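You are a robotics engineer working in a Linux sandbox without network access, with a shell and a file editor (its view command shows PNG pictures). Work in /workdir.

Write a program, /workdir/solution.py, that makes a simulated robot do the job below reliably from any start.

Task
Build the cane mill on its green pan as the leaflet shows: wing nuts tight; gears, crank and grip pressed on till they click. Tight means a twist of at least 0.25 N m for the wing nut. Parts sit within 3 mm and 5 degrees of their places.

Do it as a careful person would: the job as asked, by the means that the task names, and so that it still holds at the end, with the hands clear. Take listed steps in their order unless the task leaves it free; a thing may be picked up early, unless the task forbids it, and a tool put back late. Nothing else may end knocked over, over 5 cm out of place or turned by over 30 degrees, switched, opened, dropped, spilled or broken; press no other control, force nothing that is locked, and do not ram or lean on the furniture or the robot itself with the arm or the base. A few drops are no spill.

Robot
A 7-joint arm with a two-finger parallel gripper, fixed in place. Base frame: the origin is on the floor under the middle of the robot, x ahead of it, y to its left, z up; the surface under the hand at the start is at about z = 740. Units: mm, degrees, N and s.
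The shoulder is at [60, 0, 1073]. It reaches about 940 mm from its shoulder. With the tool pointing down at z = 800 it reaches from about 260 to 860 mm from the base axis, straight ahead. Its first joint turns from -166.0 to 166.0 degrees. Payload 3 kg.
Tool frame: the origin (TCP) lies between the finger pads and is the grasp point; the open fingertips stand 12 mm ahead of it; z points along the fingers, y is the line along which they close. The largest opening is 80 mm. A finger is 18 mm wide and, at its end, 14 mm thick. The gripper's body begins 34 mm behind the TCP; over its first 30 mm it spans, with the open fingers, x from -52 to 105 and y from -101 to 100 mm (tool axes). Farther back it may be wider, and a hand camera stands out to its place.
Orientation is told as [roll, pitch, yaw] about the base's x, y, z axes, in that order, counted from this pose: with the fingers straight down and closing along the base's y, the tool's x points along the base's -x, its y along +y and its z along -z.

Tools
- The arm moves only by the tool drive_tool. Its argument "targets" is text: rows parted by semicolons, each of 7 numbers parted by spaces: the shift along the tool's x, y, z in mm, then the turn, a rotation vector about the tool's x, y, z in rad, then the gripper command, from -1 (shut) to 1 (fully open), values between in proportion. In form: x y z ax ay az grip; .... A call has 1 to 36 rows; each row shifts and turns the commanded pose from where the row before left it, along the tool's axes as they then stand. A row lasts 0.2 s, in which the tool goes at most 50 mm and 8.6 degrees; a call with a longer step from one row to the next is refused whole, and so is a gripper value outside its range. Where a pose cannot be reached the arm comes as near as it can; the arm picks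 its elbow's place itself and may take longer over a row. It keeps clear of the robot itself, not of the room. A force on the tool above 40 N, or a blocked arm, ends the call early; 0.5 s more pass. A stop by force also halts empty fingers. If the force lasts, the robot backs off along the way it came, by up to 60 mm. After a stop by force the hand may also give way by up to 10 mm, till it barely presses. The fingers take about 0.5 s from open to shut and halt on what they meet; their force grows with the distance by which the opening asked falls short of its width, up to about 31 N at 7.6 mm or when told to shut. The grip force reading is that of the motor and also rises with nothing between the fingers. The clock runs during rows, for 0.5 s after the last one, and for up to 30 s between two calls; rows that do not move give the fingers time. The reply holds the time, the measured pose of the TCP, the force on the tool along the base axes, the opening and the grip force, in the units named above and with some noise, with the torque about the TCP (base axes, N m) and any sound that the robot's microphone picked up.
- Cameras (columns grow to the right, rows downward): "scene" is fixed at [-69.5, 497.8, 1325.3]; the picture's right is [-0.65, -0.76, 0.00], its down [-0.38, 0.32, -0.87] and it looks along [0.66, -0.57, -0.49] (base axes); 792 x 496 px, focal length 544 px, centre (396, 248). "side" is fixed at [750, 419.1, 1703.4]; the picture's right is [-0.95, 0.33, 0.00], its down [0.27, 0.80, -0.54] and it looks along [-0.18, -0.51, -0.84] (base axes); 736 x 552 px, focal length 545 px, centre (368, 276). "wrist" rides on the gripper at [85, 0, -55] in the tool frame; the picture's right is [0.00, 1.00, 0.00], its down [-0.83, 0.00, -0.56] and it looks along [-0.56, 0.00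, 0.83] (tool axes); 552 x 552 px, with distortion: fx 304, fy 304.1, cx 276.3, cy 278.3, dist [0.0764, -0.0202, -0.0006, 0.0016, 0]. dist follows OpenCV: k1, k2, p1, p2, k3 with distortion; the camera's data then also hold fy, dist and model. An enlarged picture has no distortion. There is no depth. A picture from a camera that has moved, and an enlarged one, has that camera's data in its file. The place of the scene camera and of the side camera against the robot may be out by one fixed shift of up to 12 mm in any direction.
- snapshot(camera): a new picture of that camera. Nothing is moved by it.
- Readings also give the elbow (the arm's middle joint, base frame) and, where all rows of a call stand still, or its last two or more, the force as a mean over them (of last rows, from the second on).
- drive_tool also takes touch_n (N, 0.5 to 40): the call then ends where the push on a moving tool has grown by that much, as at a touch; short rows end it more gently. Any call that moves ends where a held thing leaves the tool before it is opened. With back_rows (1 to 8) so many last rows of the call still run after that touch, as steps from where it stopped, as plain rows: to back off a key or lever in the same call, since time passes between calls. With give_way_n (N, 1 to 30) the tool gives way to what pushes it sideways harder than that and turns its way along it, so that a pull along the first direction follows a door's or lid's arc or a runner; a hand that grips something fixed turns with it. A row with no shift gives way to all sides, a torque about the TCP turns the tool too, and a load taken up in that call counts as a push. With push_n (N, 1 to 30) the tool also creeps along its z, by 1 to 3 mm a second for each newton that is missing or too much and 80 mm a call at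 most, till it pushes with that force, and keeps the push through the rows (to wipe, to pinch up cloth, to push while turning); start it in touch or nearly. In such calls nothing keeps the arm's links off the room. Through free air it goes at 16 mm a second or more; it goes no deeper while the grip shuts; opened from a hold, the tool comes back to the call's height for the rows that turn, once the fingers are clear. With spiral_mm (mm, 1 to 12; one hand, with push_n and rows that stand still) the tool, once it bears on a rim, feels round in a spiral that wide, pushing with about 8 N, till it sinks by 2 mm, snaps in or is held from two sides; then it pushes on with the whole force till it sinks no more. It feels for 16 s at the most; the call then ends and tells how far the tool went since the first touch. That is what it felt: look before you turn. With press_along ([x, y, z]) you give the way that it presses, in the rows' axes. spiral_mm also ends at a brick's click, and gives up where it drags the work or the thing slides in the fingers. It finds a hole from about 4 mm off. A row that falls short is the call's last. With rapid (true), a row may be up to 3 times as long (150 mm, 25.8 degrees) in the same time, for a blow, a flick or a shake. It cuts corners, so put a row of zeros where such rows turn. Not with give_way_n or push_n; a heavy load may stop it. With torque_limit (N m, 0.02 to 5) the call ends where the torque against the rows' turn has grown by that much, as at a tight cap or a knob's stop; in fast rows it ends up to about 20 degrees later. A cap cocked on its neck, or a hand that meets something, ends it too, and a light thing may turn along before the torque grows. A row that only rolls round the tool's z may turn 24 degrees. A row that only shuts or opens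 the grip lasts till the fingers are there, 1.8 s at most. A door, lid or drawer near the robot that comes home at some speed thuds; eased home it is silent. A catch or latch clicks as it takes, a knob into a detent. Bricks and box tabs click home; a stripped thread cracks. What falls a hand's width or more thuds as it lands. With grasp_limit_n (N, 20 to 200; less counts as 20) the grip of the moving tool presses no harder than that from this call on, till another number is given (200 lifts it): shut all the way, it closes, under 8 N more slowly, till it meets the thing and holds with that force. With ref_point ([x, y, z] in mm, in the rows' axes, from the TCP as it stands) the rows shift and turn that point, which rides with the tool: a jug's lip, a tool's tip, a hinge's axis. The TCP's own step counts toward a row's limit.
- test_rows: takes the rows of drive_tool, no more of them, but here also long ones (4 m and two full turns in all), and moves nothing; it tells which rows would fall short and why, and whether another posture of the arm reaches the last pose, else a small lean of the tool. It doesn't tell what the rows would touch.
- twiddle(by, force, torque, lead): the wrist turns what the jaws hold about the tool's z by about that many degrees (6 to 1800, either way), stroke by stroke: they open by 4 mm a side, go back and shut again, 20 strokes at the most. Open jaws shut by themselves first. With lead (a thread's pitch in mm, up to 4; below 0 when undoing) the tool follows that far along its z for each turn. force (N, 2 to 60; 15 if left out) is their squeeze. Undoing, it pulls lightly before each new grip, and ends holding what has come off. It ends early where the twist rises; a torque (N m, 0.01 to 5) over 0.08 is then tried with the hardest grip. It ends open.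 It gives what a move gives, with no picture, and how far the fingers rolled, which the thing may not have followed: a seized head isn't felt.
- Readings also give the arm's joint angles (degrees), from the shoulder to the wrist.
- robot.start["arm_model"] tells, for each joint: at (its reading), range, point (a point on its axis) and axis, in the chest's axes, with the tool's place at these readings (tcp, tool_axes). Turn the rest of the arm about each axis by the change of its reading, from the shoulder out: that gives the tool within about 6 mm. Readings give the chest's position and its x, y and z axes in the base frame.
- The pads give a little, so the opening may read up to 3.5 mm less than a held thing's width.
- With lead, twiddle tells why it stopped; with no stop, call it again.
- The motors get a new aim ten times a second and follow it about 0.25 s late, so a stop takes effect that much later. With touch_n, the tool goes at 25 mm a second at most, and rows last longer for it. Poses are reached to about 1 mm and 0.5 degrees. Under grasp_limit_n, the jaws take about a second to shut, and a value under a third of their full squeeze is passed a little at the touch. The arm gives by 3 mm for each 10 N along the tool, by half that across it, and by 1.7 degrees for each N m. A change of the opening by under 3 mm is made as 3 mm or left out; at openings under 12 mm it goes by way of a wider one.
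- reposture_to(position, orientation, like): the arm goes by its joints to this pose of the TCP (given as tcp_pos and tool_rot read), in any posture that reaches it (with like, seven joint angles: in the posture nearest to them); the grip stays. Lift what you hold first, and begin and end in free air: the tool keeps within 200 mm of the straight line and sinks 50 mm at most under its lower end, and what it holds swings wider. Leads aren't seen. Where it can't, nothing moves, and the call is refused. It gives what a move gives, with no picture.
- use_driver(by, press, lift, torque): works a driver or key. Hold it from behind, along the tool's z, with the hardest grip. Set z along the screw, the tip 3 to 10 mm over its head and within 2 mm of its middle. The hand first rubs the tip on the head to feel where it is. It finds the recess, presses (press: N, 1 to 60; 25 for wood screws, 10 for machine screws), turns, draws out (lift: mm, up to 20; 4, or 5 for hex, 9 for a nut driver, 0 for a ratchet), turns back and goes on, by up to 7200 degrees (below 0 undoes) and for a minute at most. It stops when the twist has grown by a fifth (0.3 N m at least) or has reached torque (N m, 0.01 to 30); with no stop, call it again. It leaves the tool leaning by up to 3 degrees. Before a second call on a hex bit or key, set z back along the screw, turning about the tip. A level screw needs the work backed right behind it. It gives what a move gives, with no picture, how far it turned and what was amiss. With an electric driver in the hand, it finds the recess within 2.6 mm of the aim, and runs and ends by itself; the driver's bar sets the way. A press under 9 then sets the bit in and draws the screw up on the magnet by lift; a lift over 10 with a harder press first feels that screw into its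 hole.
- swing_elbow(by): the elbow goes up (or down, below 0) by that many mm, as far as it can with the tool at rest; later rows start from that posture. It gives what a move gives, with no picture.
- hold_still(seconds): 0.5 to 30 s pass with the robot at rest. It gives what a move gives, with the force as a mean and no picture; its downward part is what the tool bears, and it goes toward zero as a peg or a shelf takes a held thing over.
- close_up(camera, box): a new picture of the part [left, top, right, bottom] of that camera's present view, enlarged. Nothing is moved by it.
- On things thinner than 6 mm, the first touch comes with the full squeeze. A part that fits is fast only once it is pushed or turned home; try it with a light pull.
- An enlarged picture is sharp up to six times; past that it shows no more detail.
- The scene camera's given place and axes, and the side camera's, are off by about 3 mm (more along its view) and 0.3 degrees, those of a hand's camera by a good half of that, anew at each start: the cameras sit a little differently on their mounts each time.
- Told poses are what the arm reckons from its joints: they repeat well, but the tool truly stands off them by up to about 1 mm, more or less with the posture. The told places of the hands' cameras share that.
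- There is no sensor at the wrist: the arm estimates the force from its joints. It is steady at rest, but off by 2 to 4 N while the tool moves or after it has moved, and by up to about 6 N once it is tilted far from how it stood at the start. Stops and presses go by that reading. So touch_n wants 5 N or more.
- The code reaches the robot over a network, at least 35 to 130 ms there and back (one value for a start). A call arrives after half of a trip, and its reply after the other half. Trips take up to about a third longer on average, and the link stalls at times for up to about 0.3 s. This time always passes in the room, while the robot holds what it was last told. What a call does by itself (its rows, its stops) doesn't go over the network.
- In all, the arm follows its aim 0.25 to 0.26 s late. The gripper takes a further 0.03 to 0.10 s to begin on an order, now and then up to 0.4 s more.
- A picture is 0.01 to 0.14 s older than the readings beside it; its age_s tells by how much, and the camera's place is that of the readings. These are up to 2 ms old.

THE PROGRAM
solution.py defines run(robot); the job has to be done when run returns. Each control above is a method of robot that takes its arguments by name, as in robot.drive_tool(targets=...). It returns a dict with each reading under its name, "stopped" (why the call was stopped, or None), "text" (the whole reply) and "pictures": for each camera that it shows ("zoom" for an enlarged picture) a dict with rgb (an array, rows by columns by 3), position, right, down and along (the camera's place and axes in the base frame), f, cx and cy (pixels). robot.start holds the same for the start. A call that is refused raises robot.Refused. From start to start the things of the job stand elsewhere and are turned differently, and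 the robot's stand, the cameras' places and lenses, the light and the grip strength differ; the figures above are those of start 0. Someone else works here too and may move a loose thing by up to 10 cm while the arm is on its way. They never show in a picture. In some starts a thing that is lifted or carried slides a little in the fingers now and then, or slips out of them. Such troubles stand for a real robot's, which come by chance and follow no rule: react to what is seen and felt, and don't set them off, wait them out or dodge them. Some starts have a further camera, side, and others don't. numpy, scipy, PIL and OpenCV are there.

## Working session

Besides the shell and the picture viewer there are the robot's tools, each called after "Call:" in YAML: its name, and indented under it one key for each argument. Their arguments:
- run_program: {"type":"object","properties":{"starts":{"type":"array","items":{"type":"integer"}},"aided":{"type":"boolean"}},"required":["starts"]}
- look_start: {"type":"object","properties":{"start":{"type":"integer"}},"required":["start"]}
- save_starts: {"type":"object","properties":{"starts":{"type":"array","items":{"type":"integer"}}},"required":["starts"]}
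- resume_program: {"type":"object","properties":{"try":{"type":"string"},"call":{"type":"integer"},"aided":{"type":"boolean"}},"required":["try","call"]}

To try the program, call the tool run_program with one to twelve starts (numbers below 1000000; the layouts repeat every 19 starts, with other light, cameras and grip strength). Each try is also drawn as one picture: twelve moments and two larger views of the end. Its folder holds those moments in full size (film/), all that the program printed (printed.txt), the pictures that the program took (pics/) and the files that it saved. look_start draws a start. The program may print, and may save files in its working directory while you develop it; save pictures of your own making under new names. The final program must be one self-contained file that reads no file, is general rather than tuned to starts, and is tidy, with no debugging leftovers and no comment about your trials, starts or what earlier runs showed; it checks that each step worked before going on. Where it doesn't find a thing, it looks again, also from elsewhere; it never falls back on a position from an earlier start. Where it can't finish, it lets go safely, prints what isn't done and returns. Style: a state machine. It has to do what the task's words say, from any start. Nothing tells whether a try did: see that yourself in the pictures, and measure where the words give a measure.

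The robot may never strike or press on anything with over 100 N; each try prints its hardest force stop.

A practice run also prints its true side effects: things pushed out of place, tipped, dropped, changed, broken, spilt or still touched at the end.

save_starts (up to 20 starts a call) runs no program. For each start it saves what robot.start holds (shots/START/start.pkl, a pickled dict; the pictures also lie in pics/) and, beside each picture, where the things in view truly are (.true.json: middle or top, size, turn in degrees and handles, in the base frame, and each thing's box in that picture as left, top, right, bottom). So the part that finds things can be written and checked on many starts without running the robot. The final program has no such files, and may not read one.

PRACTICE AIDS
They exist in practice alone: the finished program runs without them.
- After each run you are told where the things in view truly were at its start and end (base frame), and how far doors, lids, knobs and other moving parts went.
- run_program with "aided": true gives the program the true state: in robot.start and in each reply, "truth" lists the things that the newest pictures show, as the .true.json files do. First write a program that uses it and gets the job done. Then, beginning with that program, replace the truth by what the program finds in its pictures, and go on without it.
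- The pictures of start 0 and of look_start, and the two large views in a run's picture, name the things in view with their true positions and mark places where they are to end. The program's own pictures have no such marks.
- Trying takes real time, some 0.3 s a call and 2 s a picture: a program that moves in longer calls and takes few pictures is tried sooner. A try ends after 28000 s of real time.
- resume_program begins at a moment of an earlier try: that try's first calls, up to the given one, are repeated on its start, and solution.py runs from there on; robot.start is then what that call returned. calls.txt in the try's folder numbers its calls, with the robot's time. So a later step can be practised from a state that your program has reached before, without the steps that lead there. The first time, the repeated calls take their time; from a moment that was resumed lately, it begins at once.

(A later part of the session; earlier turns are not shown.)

View /workdir/tmp/a.png

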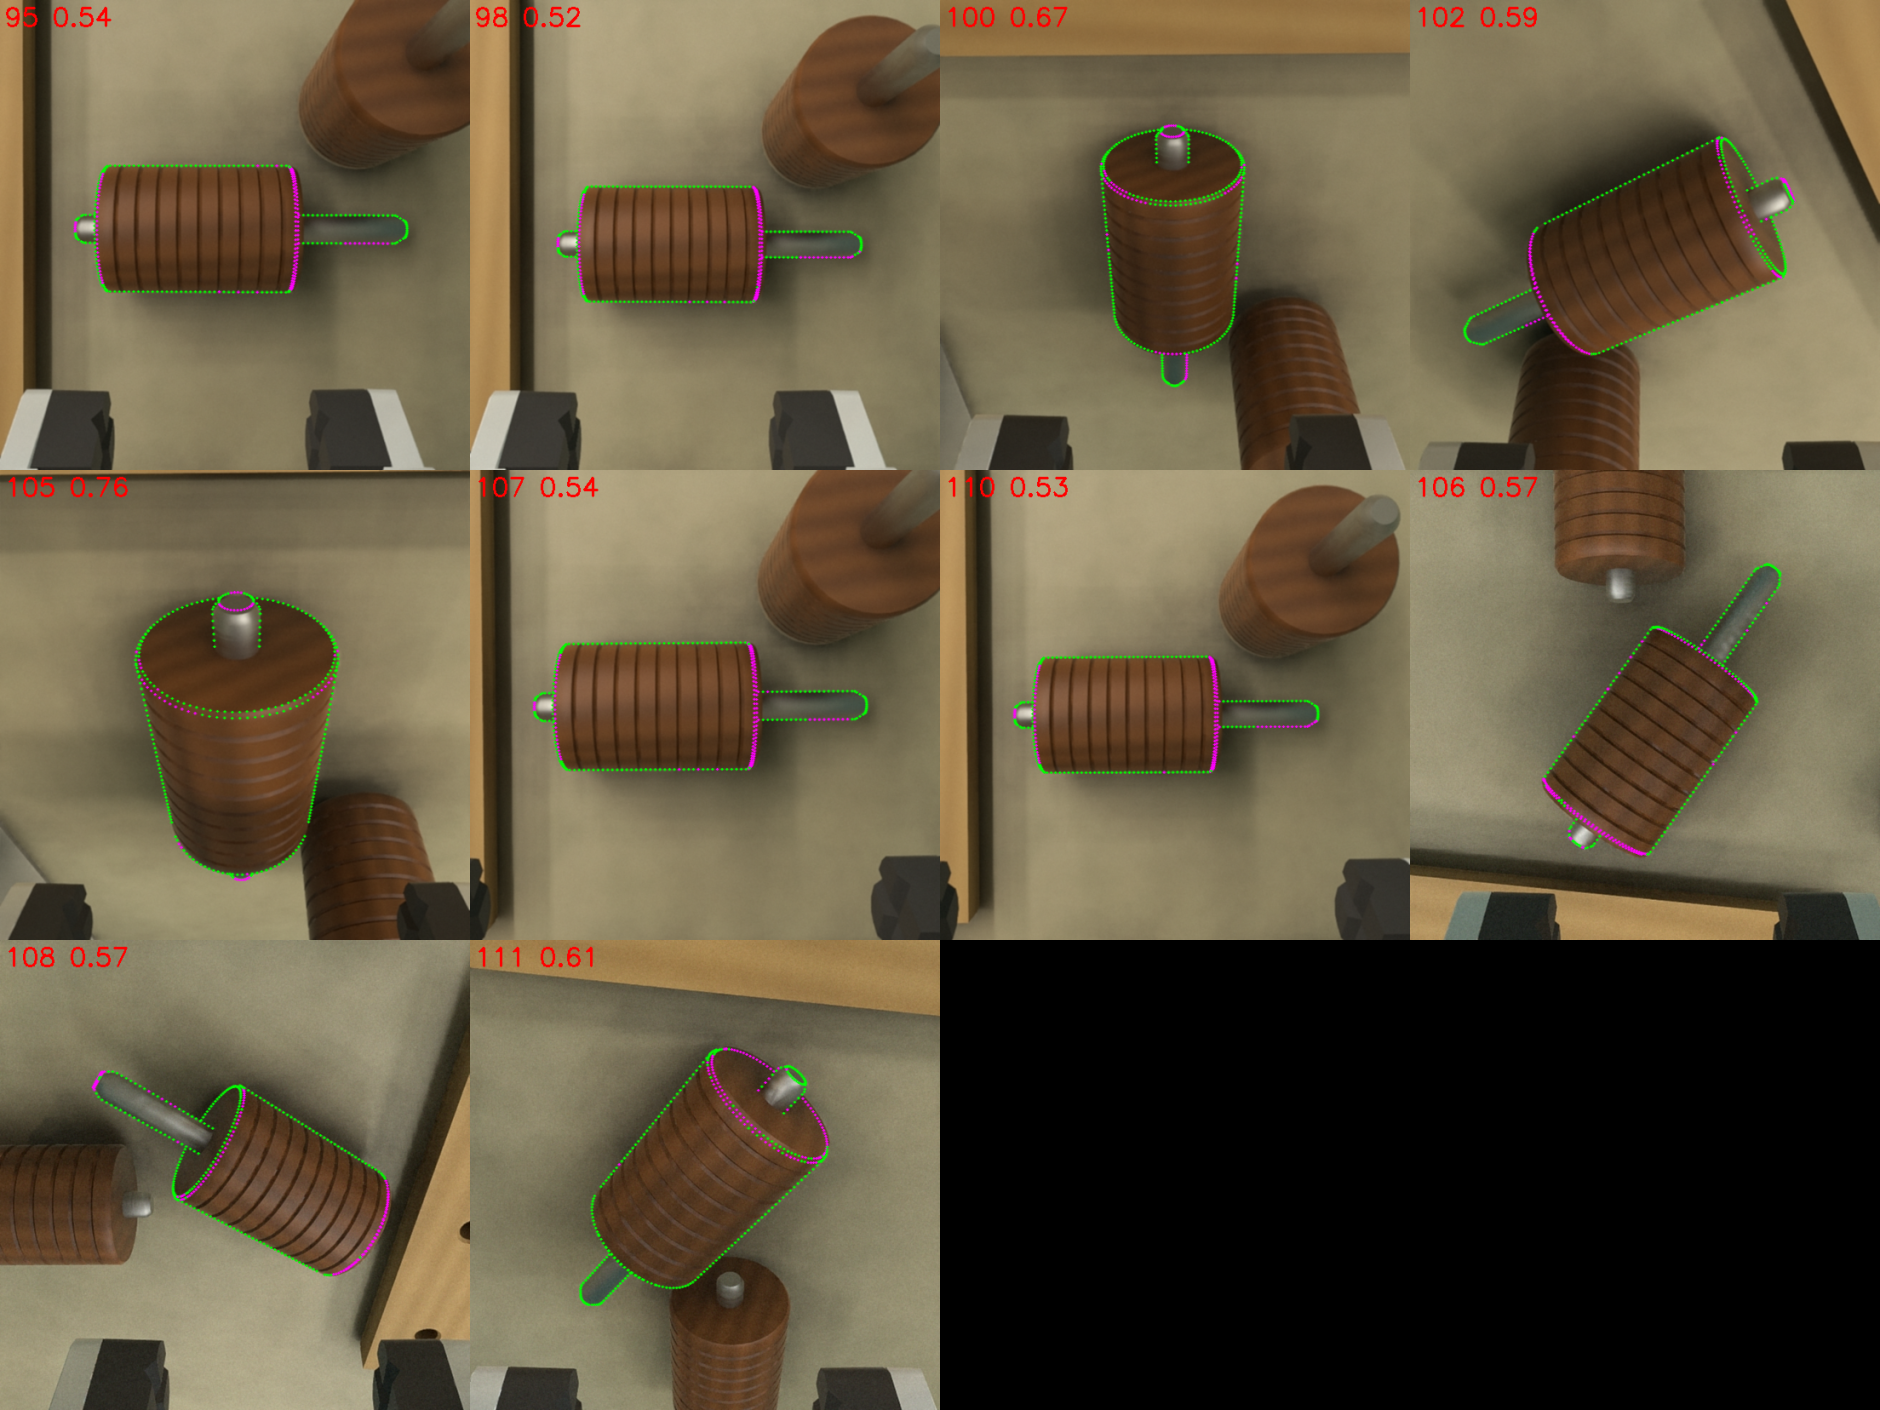

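```bash
cd /workdir; ls; wc -l src/*.py; ls runs | tail -20; cat build.sh; cat /tmp/l1.py; cat /tmp/c.py
```

```text
__pycache__
build.sh
dev.py
exp
lg.sh
lib0.py
mont.py
pics
resume.sh
runs
shots
solution.py
src
start0
stitch.py
tmp
   216 src/10_geometry.py
    67 src/15_hand.py
   213 src/20_parts.py
   187 src/30_vision.py
   183 src/35_finding.py
   178 src/40_arm.py
    82 src/50_scene.py
    37 src/55_steps.py
   435 src/60_planning.py
   382 src/70_eyes.py
   468 src/80_build.py
  2448 total
022_start11
022_start14
023_start11
024_start0
024_start1
024_start11
024_start2
025_start3
025_start4
025_start6
025_start7
026_start12
026_start4
026_start8
026_start9
027_start13
027_start15
027_start16
027_start17
027_start18
#!/bin/bash
# usage: build.sh [extra file]  -> solution.py
cd /workdir; cat src/*.py $@ > solution.py; python3 -m py_compile solution.py
import sys; sys.path.insert(0,'/tmp'); from c import *
ims=[]
for run,lo,hi in (('runs/027_start13',94,116),('runs/027_start17',103,112)):
    calls=[int(l.split()[1]) for l in open(run+'/replies.txt') if l.startswith('==') and 'close_up' in l and lo<int(l.split()[1])<hi and '[0, 0, 552' not in l]
    b=before(run,hi+3); th=b.thing
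    for c in calls[:7]:
        p=shot(run,c,b); H=b.scene.in_the_way(p,th)
        T,e=fit(th.shape,th.pose,[p],AS_SEEN,(2.5,1.2),lambda p:H)
        im=overlay(p,[(th.shape,T)],H); cv2.putText(im,'%d %.2f'%(c,e),(5,30),0,1,(0,0,255),2); ims.append(im)
mont(ims[:12],4,470)
import sys; sys.path.insert(0,'/workdir')
from dev import *
NAMES={'side roller':SIDE_ROLLER,'drive roller':DRIVE_ROLLER,'spacer sleeve':SLEEVE,'mill bridge':BRIDGE,'juice strainer':STRAINER,'wing nut':NUT,'brass gear':BRASS_GEAR,'steel gear':STEEL_GEAR,'mill crank':CRANK,'crank grip':GRIP,'peg board':BOARD,'roller rack':RACK}
def data(n): return pickle.load(open(f'runs/00{8 if n<10 else 9}_start{n}/out.pkl','rb'))
STARTS=[n for n in range(19) if n!=5]
def truthfit(t,p):
    k=NAMES[t['name']]; c=t['centre']; lying=t['tilt']>45
    rests=[k.rests[0]] if not lying else (k.rests[1:3] if k is CRANK else [k.rests[1]])
    yaws=[t['yaw']] if not lying else [t['yaw']+a for a in (0,90,180,270)]
    if not lying and k.fold==11: yaws=[t['yaw']+a for a in (0,8,16,24)]
    z=748 if k is SLEEVE else 740
    if lying and k is not CRANK: yaws=range(0,360,20)
    return max((fit(k.shape,shift(c[0],c[1],z)@turn(Z,y)@R,[p],ON_TABLE,(5,3,1.5)) for R in rests for y in yaws),key=lambda a:a[1])
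def chroma(rgb):
    f=cv2.GaussianBlur(rgb.astype(np.float32),(0,0),1.2)+4
    l=np.log(f); return np.dstack([l[...,0]-l[...,1],l[...,2]-l[...,1],l[...,1]])
if __name__=='__main__':
  res={}; S={}
  for n in STARTS:
    truth,out=data(n)
    w=[o for o in out if o[0]=='wide'][2]; c=chroma(w[1]['rgb']); tint=np.median(c[70:230,100:450].reshape(-1,3),0)
    line=[]
    for tag,z,tool,t in out:
        if tag!='zoom': continue
        p=Picture(z); T,sc=truthfit(t,p); k=NAMES[t['name']]; res[n,t['name'],tuple(t['centre'])]=(T,sc)
        line.append('%s %.2f'%(k.name[:8],sc))
        if sc<.55: continue
        c=chroma(p.rgb)-tint
        m=cv2.erode(p.silhouette(k.shape,T,k.colour),np.ones((7,7),np.uint8))>0
        S.setdefault(k.name,[]).append(c[m][::37])
        m2=cv2.dilate(p.silhouette(k.shape,T),np.ones((61,61),np.uint8))-cv2.dilate(p.silhouette(k.shape,T),np.ones((11,11),np.uint8))>0
        S.setdefault('table',[]).append(c[m2][::301])
    print(n,tint,min(line,key=lambda s:s[-4:]),np.round(np.mean([float(s[-4:]) for s in line]),2))
  pickle.dump((res,S),open('tmp/col.pkl','wb'))
  ims=[]
  for name,v in S.items():
    v=np.vstack(v); H,_,_=np.histogram2d(v[:,1],v[:,0],bins=(150,150),range=((-2,1),(-1.5,1.5)))
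    im=cv2.applyColorMap((255*(H/H.max())**.35).astype(np.uint8),cv2.COLORMAP_INFERNO); im=cv2.resize(im,(450,450),interpolation=cv2.INTER_NEAREST)
    for g in np.arange(-2,1.6,.5):
        cv2.line(im,(int((g+1.5)*150),0),(int((g+1.5)*150),450),(90,90,90) if g else (0,200,0),1); cv2.line(im,(0,int((g+2)*150)),(450,int((g+2)*150)),(90,90,90) if g else (0,200,0),1)
    cv2.putText(im,name,(5,20),0,.7,(255,255,255),2); ims.append(im)
    print(name,np.percentile(v,[10,50,90],axis=0).T.round(2).tolist())
  mont(ims,5,380)
```

```bash
cd /workdir; cat src/10_geometry.py src/15_hand.py src/20_parts.py
```

```text
"""Builds the small cane mill on its green pan, in the order of the leaflet.

Poses are 4 x 4 matrices; units are mm, degrees, N and s.
"""
import collections
import functools
import itertools
import math

import cv2
import numpy as np
from scipy.spatial import cKDTree
from scipy.spatial.transform import Rotation

TABLE_Z = 740.0
X, Y, Z = np.eye(3)


# ---------------------------------------------------------------- poses

def pose(rot=None, at=(0, 0, 0)):
    T = np.eye(4)
    if rot is not None:
        T[:3, :3] = rot
    T[:3, 3] = at
    return T


def shift(x, y, z):
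    return pose(at=(x, y, z))


def turn(axis, degrees):
    return pose(Rotation.from_rotvec(np.asarray(axis) * math.radians(degrees)).as_matrix())


def screw(v):
    """Pose from a shift (mm) and a rotation vector (rad)."""
    return pose(Rotation.from_rotvec(v[3:]).as_matrix(), v[:3])


def unscrew(T):
    return np.r_[T[:3, 3], Rotation.from_matrix(T[:3, :3]).as_rotvec()]


def inverse(T):
    return pose(T[:3, :3].T, -T[:3, :3].T @ T[:3, 3])


def carry(T, points):
    return np.asarray(points) @ T[:3, :3].T + T[:3, 3]


def unit(v):
    v = np.asarray(v, float)
    return v / np.maximum(np.linalg.norm(v, axis=-1, keepdims=True), 1e-9)


def heading(v):
    return math.degrees(math.atan2(v[1], v[0]))


def wrap(degrees, period=360.0):
    return (degrees + period / 2) % period - period / 2


def angle(a, b):
    return math.degrees(math.acos(np.clip(unit(a) @ unit(b), -1, 1)))


def raised(T, dz):
    return shift(0, 0, dz) @ T


def about(point, T):
    """The turn T, made about a point instead of the origin."""
    return pose(at=point) @ T @ pose(at=-np.asarray(point))


def swing(a, b):
    """The least turn that takes direction a to direction b."""
    return turn(unit(np.cross(a, b)), angle(a, b))


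def gap(A, B):
    """Distance and angle between two poses."""
    v = unscrew(inverse(A) @ B)
    return np.linalg.norm(v[:3]), math.degrees(np.linalg.norm(v[3:]))


# ---------------------------------------------------------------- shapes

TABLE, RED, PALE, GREEN, BRASS, GREY, OTHER = range(7)


def circle(r, z, x=0.0, y=0.0, n=32):
    a = np.arange(n) * 2 * np.pi / n
    return np.column_stack([x + r * np.cos(a), y + r * np.sin(a), np.full(n, float(z))])


class Solid:
    """A convex body stretched over rings of corners that run anticlockwise."""

    def __init__(self, colour, rings, place=np.eye(4), outline=True):
        self.colour, self.outline = colour, outline
        self.rings = v = carry(place, np.array(rings, float))
        w = np.roll(v, -1, 1)
        sides = unit(np.cross(w[:-1] + w[1:] - v[:-1] - v[1:], v[1:] + w[1:] - v[:-1] - w[:-1]))
        cap = np.broadcast_to(place[:3, 2], (1,) + v.shape[1:])
        faces = np.concatenate([-cap, sides, cap])
        rims = np.stack([v, w, faces[:-1], faces[1:]], 2)
        seams = np.stack([v[:-1], v[1:], np.roll(sides, 1, 1), sides], 2)
        self.edges = np.concatenate([rims.reshape(-1, 4, 3), seams.reshape(-1, 4, 3)])
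        self.normals = np.vstack([sides.reshape(-1, 3), -cap[0, :1], cap[0, :1]])
        self.corners = v.reshape(-1, 3)
        self.offsets = (self.corners @ self.normals.T).max(0)

    def distance(self, points):
        return (points @ self.normals.T - self.offsets).max(-1)

    def skin(self, spacing):
        """Points spread over the surface."""
        v, middle = self.rings, self.rings.mean(1, keepdims=True)
        rings = [middle[0] + 0 * v[0], *v, middle[-1] + 0 * v[-1]]
        points = []
        for a, b in zip(rings[:-1], rings[1:]):
            for t in np.linspace(0, 1, int(np.linalg.norm(b - a, axis=1).max() / spacing) + 2):
                ring = a + t * (b - a)
                step = np.roll(ring, -1, 0) - ring
                s = np.linspace(0, 1, int(np.linalg.norm(step, axis=1).max() / spacing) + 2)
                points.append((ring + s[:, None, None] * step).reshape(-1, 3))
        points = np.vstack(points)
        return points[np.unique(np.round(points / (0.7 * spacing)), axis=0, return_index=True)[1]]


def lathe(colour, profile, x=0.0, y=0.0, n=32, **more):
    return Solid(colour, [circle(r, z, x, y, n) for r, z in profile], **more)


def prism(colour, polygon, z0, z1, **more):
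    return Solid(colour, [[(x, y, z) for x, y in polygon] for z in (z0, z1)], **more)


def block(colour, x0, x1, y0, y1, z0, z1, **more):
    return prism(colour, [(x0, y0), (x1, y0), (x1, y1), (x0, y1)], z0, z1, **more)


def rim(r, z, x=0.0, y=0.0, facing=1.0):
    """The edge of a hole or a mark on a level face."""
    v = circle(r, z, x, y)
    normal = np.broadcast_to(facing * Z, v.shape)
    return np.stack([v, np.roll(v, -1, 0), normal, normal], 1)


class Shape:
    """A rigid thing made of convex solids, with the edges that a picture can show of it."""

    def __init__(self, solids, rims=(), spacing=2.0):
        self.solids = solids
        self.normals = np.vstack([s.normals for s in solids]).astype(np.float32)
        self.offsets = np.concatenate([s.offsets for s in solids]).astype(np.float32)
        self.starts = np.cumsum([0] + [len(s.offsets) for s in solids[:-1]])
        self.corners = np.vstack([s.corners for s in solids])
        low, high = self.corners.min(0), self.corners.max(0)
        self.middle = (low + high) / 2
        self.radius = np.linalg.norm(self.corners - self.middle, axis=1).max()
        found = [self._sample(s.edges, spacing, s) for s in solids if s.outline]
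        found += [self._sample(r, spacing, None) for r in rims]
        if found:
            self.points, self.tangents, self.left, self.right, self.sharp = (
                np.concatenate(column) for column in zip(*found))
        self._skins = {}

    def _sample(self, edges, spacing, solid):
        count = (np.linalg.norm(edges[:, 1] - edges[:, 0], axis=1) / spacing + 0.863).astype(int)
        count = np.maximum(count, 1)
        a, b, left, right = np.repeat(edges, count, 0).transpose(1, 0, 2)
        t = np.concatenate([(np.arange(n) + 0.5) / n for n in count])
        points = a + t[:, None] * (b - a)
        keep = np.ones(len(points), bool)
        for other in self.solids:
            if solid is not None and other is not solid and other.colour == solid.colour:
                keep &= other.distance(points) > 0.05
        sharp = (np.sum(left * right, 1) < 0.75) | (solid is None)
        return points[keep], unit(b - a)[keep], left[keep], right[keep], sharp[keep]

    def skin(self, spacing):
        if spacing not in self._skins:
            self._skins[spacing] = np.vstack([s.skin(spacing) for s in self.solids])
        return self._skins[spacing]

    def distance(self, points):
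        """Distance of points from the shape: never too large, below 0 inside."""
        planes = points.astype(np.float32) @ self.normals.T - self.offsets
        return np.maximum.reduceat(planes, self.starts, 1).min(1)

    def hides(self, points, eye):
        """Which of the points lie behind the shape, seen from the eye."""
        rays = eye - points
        t = np.clip(np.sum((self.middle - points) * rays, 1) / np.sum(rays * rays, 1), 0, 1)
        near = np.linalg.norm(points + t[:, None] * rays - self.middle, axis=1) < self.radius
        hidden = np.zeros(len(points), bool)
        if near.any():
            a = points[near].astype(np.float32) @ self.normals.T - self.offsets + 0.25
            b = rays[near].astype(np.float32) @ self.normals.T
            t = -a / np.where(np.abs(b) < 1e-6, 1e-6, b)
            enter = np.maximum.reduceat(np.where(b <= -1e-6, t, 0), self.starts, 1)
            leave = np.minimum.reduceat(np.where(b > -1e-6, t, 1), self.starts, 1)
            hidden[near] = (np.maximum(enter, 0) < np.minimum(leave, 1)).any(1)
        return hidden

    def contour(self, eye):
        """Indices of the edge points that face the eye as a corner or an outline."""
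        rays = unit(eye - self.points)
        left, right = np.sum(self.left * rays, 1), np.sum(self.right * rays, 1)
        return np.flatnonzero(np.where(self.sharp, np.maximum(left, right) > 0.03, left * right < 0))


# ---------------------------------------------------------------- the hand

POINTING_DOWN = np.diag([-1.0, 1.0, -1.0])
OPEN = 80.0
PAD_MIDDLE = 3.0

# Boxes (x0, x1, y0, y1, z0, z1) in the tool frame, mirrored in y; a finger's y counts from its pad.
BODY_BOXES = np.array([(-19, 19, -101, 101, -45, -34), (-22, 22, -103, 103, -90, -45),
                       (-32, 32, -103, 103, -155, -88), (-55, -28, -18, 18, -130, -43),
                       (72, 109, -15, 15, -130, -47), (30, 80, -8, 8, -130, -65),
                       (-46, 46, -46, 46, -290, -105)], np.float32)
FINGER_BOXES = np.array([(-6.5, 6.5, 0, 15, 9, 12), (-9, 9, 0, 15, -6, 9.5), (-10, 10, 7, 21, -15, -6),
                         (-10.5, 10.5, 11, 27, -34, -15)], np.float32)

# Balls around the forearm and the wrist: (distance back along the forearm, offset along the wrist's axis, radius).
FOREARM = np.array([(0, -15, 58), (0, 45, 55), (0, 95, 56), (65, 85, 54), (130, 60, 58), (190, 25, 64), (260, 0, 66)])


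def tool_pose(at, yaw=0.0, pitch=0.0, roll=0.0):
    return pose(Rotation.from_euler("xyz", (roll, pitch, yaw), degrees=True).as_matrix() @ POINTING_DOWN, at)


def box_distance(points, boxes):
    """Distance of each point from the nearest box."""
    outside = np.maximum(np.maximum(boxes[:, ::2] - points[:, None], points[:, None] - boxes[:, 1::2]), 0)
    return np.sqrt(np.einsum("ijk,ijk->ij", outside, outside).min(1))


def hand_clearance(tools, widths, play, points, far=30.0):
    """Room (up to far) between the points and, at each tool pose, the hand's body and its fingers.

    The fingers move between the widths and an opening that is wider by play.
    """
    body, fingers = np.full((2, len(tools)), far)
    boxes = FINGER_BOXES + np.float32([0, 0, 0, play / 2, 0, 0])
    points = points.astype(np.float32)
    for first in range(0, len(tools), 64):
        some = tools[first:first + 64].astype(np.float32)
        local = points @ some[:, :3, :3] - some[:, None, :3, 3] @ some[:, :3, :3]
        x, y, z = local[..., 0], np.abs(local[..., 1]), local[..., 2]
        i, j = np.nonzero((x > -55 - far) & (x < 109 + far) & (y < 103 + far) & (z < far - 34))
        np.minimum.at(body, first + i, box_distance(local[i, j], BODY_BOXES))
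        i, j = np.nonzero((np.abs(x) < 11 + far) & (y < 67 + far) & (z > -34 - far) & (z < 12 + far))
        beside = np.column_stack([x[i, j], y[i, j] - widths[first + i] / 2, z[i, j]])
        np.minimum.at(fingers, first + i, box_distance(beside, boxes))
    return body, fingers


def hand_height(tools, openings):
    """Height of the lowest corner of the hand's body, and of its fingers, at each tool pose."""
    up = tools[:, 2, :3]

    def lowest(boxes, up):
        return np.minimum(up[:, None] * boxes[:, ::2], up[:, None] * boxes[:, 1::2]).sum(2).min(1)

    lower = np.column_stack([up[:, 0], -np.abs(up[:, 1]), up[:, 2]])
    return (tools[:, 2, 3] + lowest(BODY_BOXES, up),
            tools[:, 2, 3] + lowest(FINGER_BOXES, lower) + lower[:, 1] * openings / 2)


@functools.lru_cache(None)
def finger_shape(opening):
    """The fingers, a little enlarged, as they hide things from the hand's camera."""
    boxes = FINGER_BOXES + (-1, 1, opening / 2 - 0.5, opening / 2 + 1, -1, 1)
    return Shape([block(OTHER, *box, place=turn(Z, side), outline=False) for box in boxes for side in (0, 180)])


# ---------------------------------------------------------------- the things on the table

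TEETH = 11
BUSHING_X, STUD_X, RING_Y, PIN_X, BOARD_HEIGHT = 56.0, 125.0, -71.0, 112.0, 7.8


def base_shape(walls):
    """The mill's base; without its walls only the crisp edges are left."""
    plain = dict(outline=walls)
    solids = [block(GREEN, -155, 155, -46, 46, 29, 40, outline=False),
              block(RED, -169.5, 169.5, -99.5, 54.8, 0, 29, **plain),
              block(GREEN, -155, 155, 42.5, 46, 29, 49, **plain),
              lathe(GREEN, [(27, 30), (27, 42)], y=RING_Y)]
    for side in (-1, 1):
        solids += [block(GREEN, *sorted((side * 151.5, side * 155)), -42.3, 42.3, 29, 49, **plain),
                   block(GREEN, *sorted((side * 12, side * 155)), -46, -42.5, 29, 49, **plain),
                   lathe(GREY, [(5, 40), (5, 174), (4, 176)], side * STUD_X, n=24)]
    bushings = (-BUSHING_X, 0, BUSHING_X)
    solids += [lathe(BRASS, [(15, 40), (15, 54)], x) for x in bushings]
    screws = [rim(4, 30.8, x, -82) for x in (-150, -60, 60, 150)]
    return Shape(solids, [rim(8.1, 54, x) for x in bushings] + [rim(23.3, 42, y=RING_Y)] + screws)


def leaflet_shape():
    """The leaning card with its prop, the boxes ruled on it and its most colourful drawings."""
    lean = turn(X, 90 - 28)
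    drawings = [[(-89, 39), (-16, 11), (7, 31), (-3, 69), (-70, 87)]]
    drawings += [[(x - 35, y + 8), (x + 17, y - 11), (x + 34, y), (x + 22, y + 12), (x - 22, y + 22)]
                 for x in (-162, -81, 0, 81, 162) for y in (112, 201)]
    rules = [((-202, y), (202, y)) for y in (8, 97, 186)] + [((x, 97), (x, 270)) for x in (-121.3, -40.5, 40.5, 121.3)]
    return Shape([block(GREY, -210.5, 210.5, 0, 297, -1.5, 0, place=lean),
                  prism(OTHER, [(8, 0), (160, 0), (136, 242)], -170, 170, place=turn(Z, 90) @ turn(X, 90), outline=False),
                  block(RED, 52, 192, 16.5, 81, 0, 0.3, place=lean)]
                 + [prism(RED, corners, 0, 0.3, place=lean, outline=False) for corners in drawings],
                 [carry(lean, [[(*a, 0.4), (*b, 0.4), Z, Z] for a, b in rules])], 4)


def roller_shape(colour, radius, length):
    return Shape([lathe(colour, [(26, 13), (27, 14), (27, 90), (26, 91)]), lathe(GREY, [(4.3, 0), (6, 2.5), (6, 14)]),
                  lathe(GREY, [(radius, 90), (radius, length - 4), (radius - 2.4, length)])])


def bridge_shape():
    holes = [(10.5, 0)] + [(r, side * x) for side in (-1, 1) for r, x in ((8.6, BUSHING_X), (7.3, STUD_X))]
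    rings = [(14.5, 0), (12.5, -BUSHING_X), (12.5, BUSHING_X)]
    return Shape([block(RED, -149.9, 149.9, -22.9, 22.9, 0.2, 19.8)],
                 [rim(r, 20, x) for r, x in holes + rings] + [rim(r, 0, x, facing=-1) for r, x in holes])


def nut_shape():
    wing = [(9, 2.6), (17.4, 5.8), (24.3, 14.9), (21.8, 22.5), (15.3, 22.3), (9, 13.2)]
    wings = [prism(GREY, wing, -1.9, 1.9, place=turn(Z, side) @ turn(X, 90)) for side in (0, 180)]
    return Shape([lathe(GREY, [(10, 0), (10, 12.2)])] + wings, [rim(5.3, 12.2), rim(6.2, 0, facing=-1)], 1.0)


def gear_shape(colour, radius, height):
    tooth = [(21, -3.3), (27.6, -2.75), (31.5, -1), (31.5, 1), (27.6, 2.75), (21, 3.3)]
    teeth = [prism(colour, tooth, 0, 10, place=turn(Z, k * 360 / TEETH)) for k in range(TEETH)]
    return Shape([lathe(colour, [(22.6, 0), (22.6, 10)], n=44), lathe(colour, [(13, 9), (13, height)])] + teeth,
                 bore(radius, height), 1.5)


def crank_shape():
    section = [(y + 2.7 * math.cos(a), z + 2.7 * math.sin(a))
               for k, (y, z) in enumerate(((6.3, 9.3), (-6.3, 9.3), (-6.3, 2.7), (6.3, 2.7)))
               for a in np.radians(90 * k + np.arange(0, 91, 30))]
    return Shape([prism(GREEN, section, 10, 122.3, place=turn(Z, 90) @ turn(X, 90)), lathe(GREEN, [(15, 0), (15, 22)]),
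                  lathe(GREY, [(4, 10), (4, 40.5), (3, 42)], PIN_X, n=24)], bore(8.3, 22), 1.5)


def grip_shape():
    return Shape([lathe(RED, [(13, 0), (13, 31)]), lathe(RED, [(13, 30.9), (14.9, 49.2), (9, 58)])],
                 [rim(6.1, 0, facing=-1)], 1.5)


def bore(radius, height):
    return [rim(radius, height), rim(radius, 0, facing=-1)]


class Kind:
    """A sort of thing: its shape, the ways it can lie, and where the fingers can take it.

    fold is the number of turns about z that leave it looking the same, 0 if it is round;
    a pinch is (x, z, width, turns from y to the directions of closing, reluctance); tugs only serve to drag it;
    weight is (newtons, x, z of the centre of mass).
    """

    def __init__(self, name, count, shape, rests, fold, pinches=(), weight=(0.0, 0, 0), tugs=(), reversible=False):
        self.name, self.count, self.shape, self.fold = name, count, shape, fold
        self.pinches, self.tugs = list(pinches), list(tugs)
        self.weight, self.centre = weight[0], np.array([weight[1], 0.0, weight[2]])
        self.colour = shape.solids[0].colour
        self.rests = [self.laid(R) for R in rests]
        self.flips = [np.eye(4)] + [about(shape.middle, turn(X, 180))] * reversible

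    def laid(self, R):
        """The thing turned by R, with its middle over the origin and its lowest point at z = 0."""
        middle = carry(R, self.shape.middle)
        return shift(-middle[0], -middle[1], -carry(R, self.shape.corners)[:, 2].min()) @ R

    def landings(self):
        """Each rest with the poses from which the thing, once let go, settles into it, and their lean."""
        found = []
        for rest in self.rests:
            found.append((rest, rest, 0))
            for axis in (X, -X, Y, -Y):
                leaning = [self.laid(turn(axis, lean) @ rest) for lean in range(0, 91, 15)]
                rising = np.diff([carry(T, self.centre)[2] for T in leaning]) > 0.15
                found += [(rest, leaning[k], 15 * k) for k in range(1, 6) if rising[:k + 1].all()]
        return found

    def yaws(self, rest):
        """Turns about the vertical that cover all the looks of the thing as it lies."""
        if abs(rest[2, 2]) < 0.99:
            return np.arange(0, 360, 10)
        return np.arange(0, 360 / self.fold, 10) if self.fold else [0]

    def attitudes(self):
        """Turns that cover all the looks of the thing, however it lies."""
        step = 10 if self.shape.radius > 45 else 16
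        k = np.arange(41000 // step ** 2) + 0.5
        leans = np.degrees(np.arccos(1 - 2 * k / len(k) / len(self.flips)))
        spins = np.arange(0, 360 / self.fold, step) if self.fold else [0]
        angles = [(yaw, lean, spin) for yaw, lean in zip(137.508 * k, leans) for spin in spins]
        return Rotation.from_euler("ZYZ", angles, degrees=True).as_matrix()

    def settled(self, T):
        """The pose in which the thing comes to rest, over the same spot, when let go at T just above z = 0."""
        lean, rest = min(((angle(landing[2, :3], T[2, :3]), rest) for rest, landing, _ in self.landings),
                         key=lambda found: found[0])
        return shift(*carry(T, self.shape.middle)[:2], 0) @ self.laid(swing(T[:3, :3] @ rest[2, :3], Z) @ T)

    def grasps(self):
        return self.holds(self.pinches)

    def rough_grasps(self):
        return self.holds(self.pinches + self.tugs)

    def holds(self, pinches):
        """Tool poses in the thing's frame at which only the pads touch it, their widths and reluctance."""
        skin, found = self.shape.skin(2.5), []
        leans = np.array([turn(Y, a) @ pose(POINTING_DOWN) @ shift(0, 0, -PAD_MIDDLE) for a in np.arange(0, 360, 7.5)])
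        for x, z, width, directions, reluctance in pinches:
            free = None
            for direction in directions:
                tools = shift(x, 0, z) @ direction @ leans
                if free is None or directions is not ALL_ROUND:
                    free = np.ones(len(tools), bool)
                    for back, wider in ((0, 2.5), (10, 8), (20, 8), (35, 8)):
                        body, fingers = hand_clearance(tools @ shift(0, 0, -back), np.full(len(tools), width + wider),
                                                       0, skin, 4)
                        free &= (body > 2.5) & (fingers > 0.4)
                found += [(tool, width, reluctance) for tool in tools[free]]
        return tuple(np.array(column) for column in zip(*found))


UP, SIDE, DOWN = np.eye(4), turn(Y, 90), turn(X, 180)
ALL_ROUND = [turn(Z, k * 180 / TEETH) for k in range(2 * TEETH)]
ACROSS, ALONG, ENDWAYS = [UP, turn(Z, 180)], [turn(Z, 90), turn(Z, -90)], [turn(X, 90), turn(X, -90)]
BY_THE_TIPS = [turn(Z, roll) @ shift(0, y, 0) @ along for roll in (0, 15, -15) for y in (2, -2) for along in ALONG]
TUG = 10.0


def round_pinches(width, heights, reluctance=0.0):
    return [(0, z, width, ALL_ROUND, reluctance + 0.2 * i) for i, z in enumerate(heights)]


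def gear_kind(name, count, colour, radius, height):
    return Kind(name, count, gear_shape(colour, radius, height), [UP, DOWN, turn(Y, 133), SIDE], TEETH,
                round_pinches(26, (20, 22.5, 25)) + round_pinches(63, (7, 12), 2) + [(0, height / 2, height, ENDWAYS, 2)],
                (1.5, 0, 9))


BASE = Kind("base", 1, base_shape(True), [UP], 1)
BASE_EDGES = base_shape(False)
LEAFLET = Kind("leaflet", 1, leaflet_shape(), [UP], 1)
RACK = Kind("roller rack", 1, Shape([block(PALE, -120, 120, -30, 30, 0, 18.8)]), [UP], 2)
BOARD = Kind("peg board", 1, Shape([block(PALE, -60, 60, -20, 20, 0, BOARD_HEIGHT)] + [
    lathe(OTHER, [(4.5, 7), (4.5, 28)], x, n=12, outline=False) for x in (-40, 40)]), [UP], 2)
STRAINER = Kind("strainer", 1, Shape([lathe(GREY, [(19.5, 0), (21, 1.6), (21, 32)])], [rim(18, 32)], 1.5),
                [UP, SIDE, DOWN], 0, round_pinches(42, (25, 20, 16, 10)) + [(0, 16, 32, ENDWAYS, 2)], (0.5, 0, 12))
DRIVE_ROLLER = Kind("drive roller", 1, roller_shape(PALE, 8, 165), [UP, SIDE], 0,
                    round_pinches(16, (140, 152, 124, 108)) + round_pinches(54, (80, 66, 52, 38, 24), 0.8), (2.5, 0, 68),
                    round_pinches(12, (2,), TUG))
SIDE_ROLLER = Kind("side roller", 2, roller_shape(RED, 6, 140), [UP, SIDE], 0,
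                   round_pinches(12, (126, 132, 116, 106)) + round_pinches(54, (80, 66, 52, 38, 24), 0.8), (2, 0, 60),
                   round_pinches(12, (2,), TUG))
SLEEVE = Kind("sleeve", 2, Shape([lathe(GREEN, [(11, 0), (11, 96)])], bore(7.5, 96), 1.5), [UP, SIDE], 0,
              round_pinches(22, (92, 84, 66, 48)) + round_pinches(22, (4, 12, 30)), (0.5, 0, 48), reversible=True)
BRIDGE = Kind("bridge", 1, bridge_shape(), [UP, DOWN, turn(X, 90), turn(X, -90)], 2,
              [(x, z, 46, ACROSS, abs(x) / 40 + abs(z - 12) / 10) for x in (-80, -37, -20, 0, 20, 37, 80) for z in (12, 16, 8)]
              + [(x, 10, 20, ENDWAYS, 2) for x in (-28, 28)],
              (1.8, 0, 10), [(x, 12, 46, ACROSS, TUG) for x in (-140, -110, 110, 140)])
NUT = Kind("wing nut", 2, nut_shape(), [UP, turn(X, 127), *[turn(X, 90) @ turn(Z, a) for a in (0, 17, -17)], DOWN], 2,
           [(0, z, 20, ACROSS, abs(z - 10.5)) for z in (10.5, 12.5, 6)]
           + [(0, 15, 48.6, ALONG, 3), (0, 15, 48.6, BY_THE_TIPS, 4), (0, 10, 48.6, BY_THE_TIPS, 4.5)], (0.3, 0, 8))
BRASS_GEAR = gear_kind("brass gear", 1, BRASS, 8.3, 28)
STEEL_GEAR = gear_kind("steel gear", 2, GREY, 6.3, 25)
CRANK = Kind("crank", 1, crank_shape(), [UP, turn(Y, 3) @ turn(X, 90), turn(Y, 3) @ turn(X, -90)], 1,
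             [(0, 12, 30, ACROSS, 0), (0, 15, 30, ACROSS, 0.3), (45, 10.5, 18, ACROSS, 1.5)]
             + [(PIN_X, z, 8, ALONG, 0.6) for z in (27, 33)] + [(0, z, 30, ALONG, 1) for z in (22, 25)]
             + [(x, 6, 12, ENDWAYS, 1) for x in (30, 48, 70, 92)] + [(0, 11, 22, ENDWAYS, 1.5)], (1.5, 48, 9))
GRIP = Kind("grip", 1, grip_shape(), [UP, turn(Y, 88), DOWN], 0,
            round_pinches(29.5, (49,)) + round_pinches(26, (24, 14), 0.3) + [(0, 29, 58, ENDWAYS, 2)], (0.3, 0, 31),
            round_pinches(26, (2,), TUG))
KINDS = [BASE, BRIDGE, RACK, DRIVE_ROLLER, SIDE_ROLLER, CRANK, BOARD, SLEEVE,
         BRASS_GEAR, STEEL_GEAR, GRIP, STRAINER, NUT]
```

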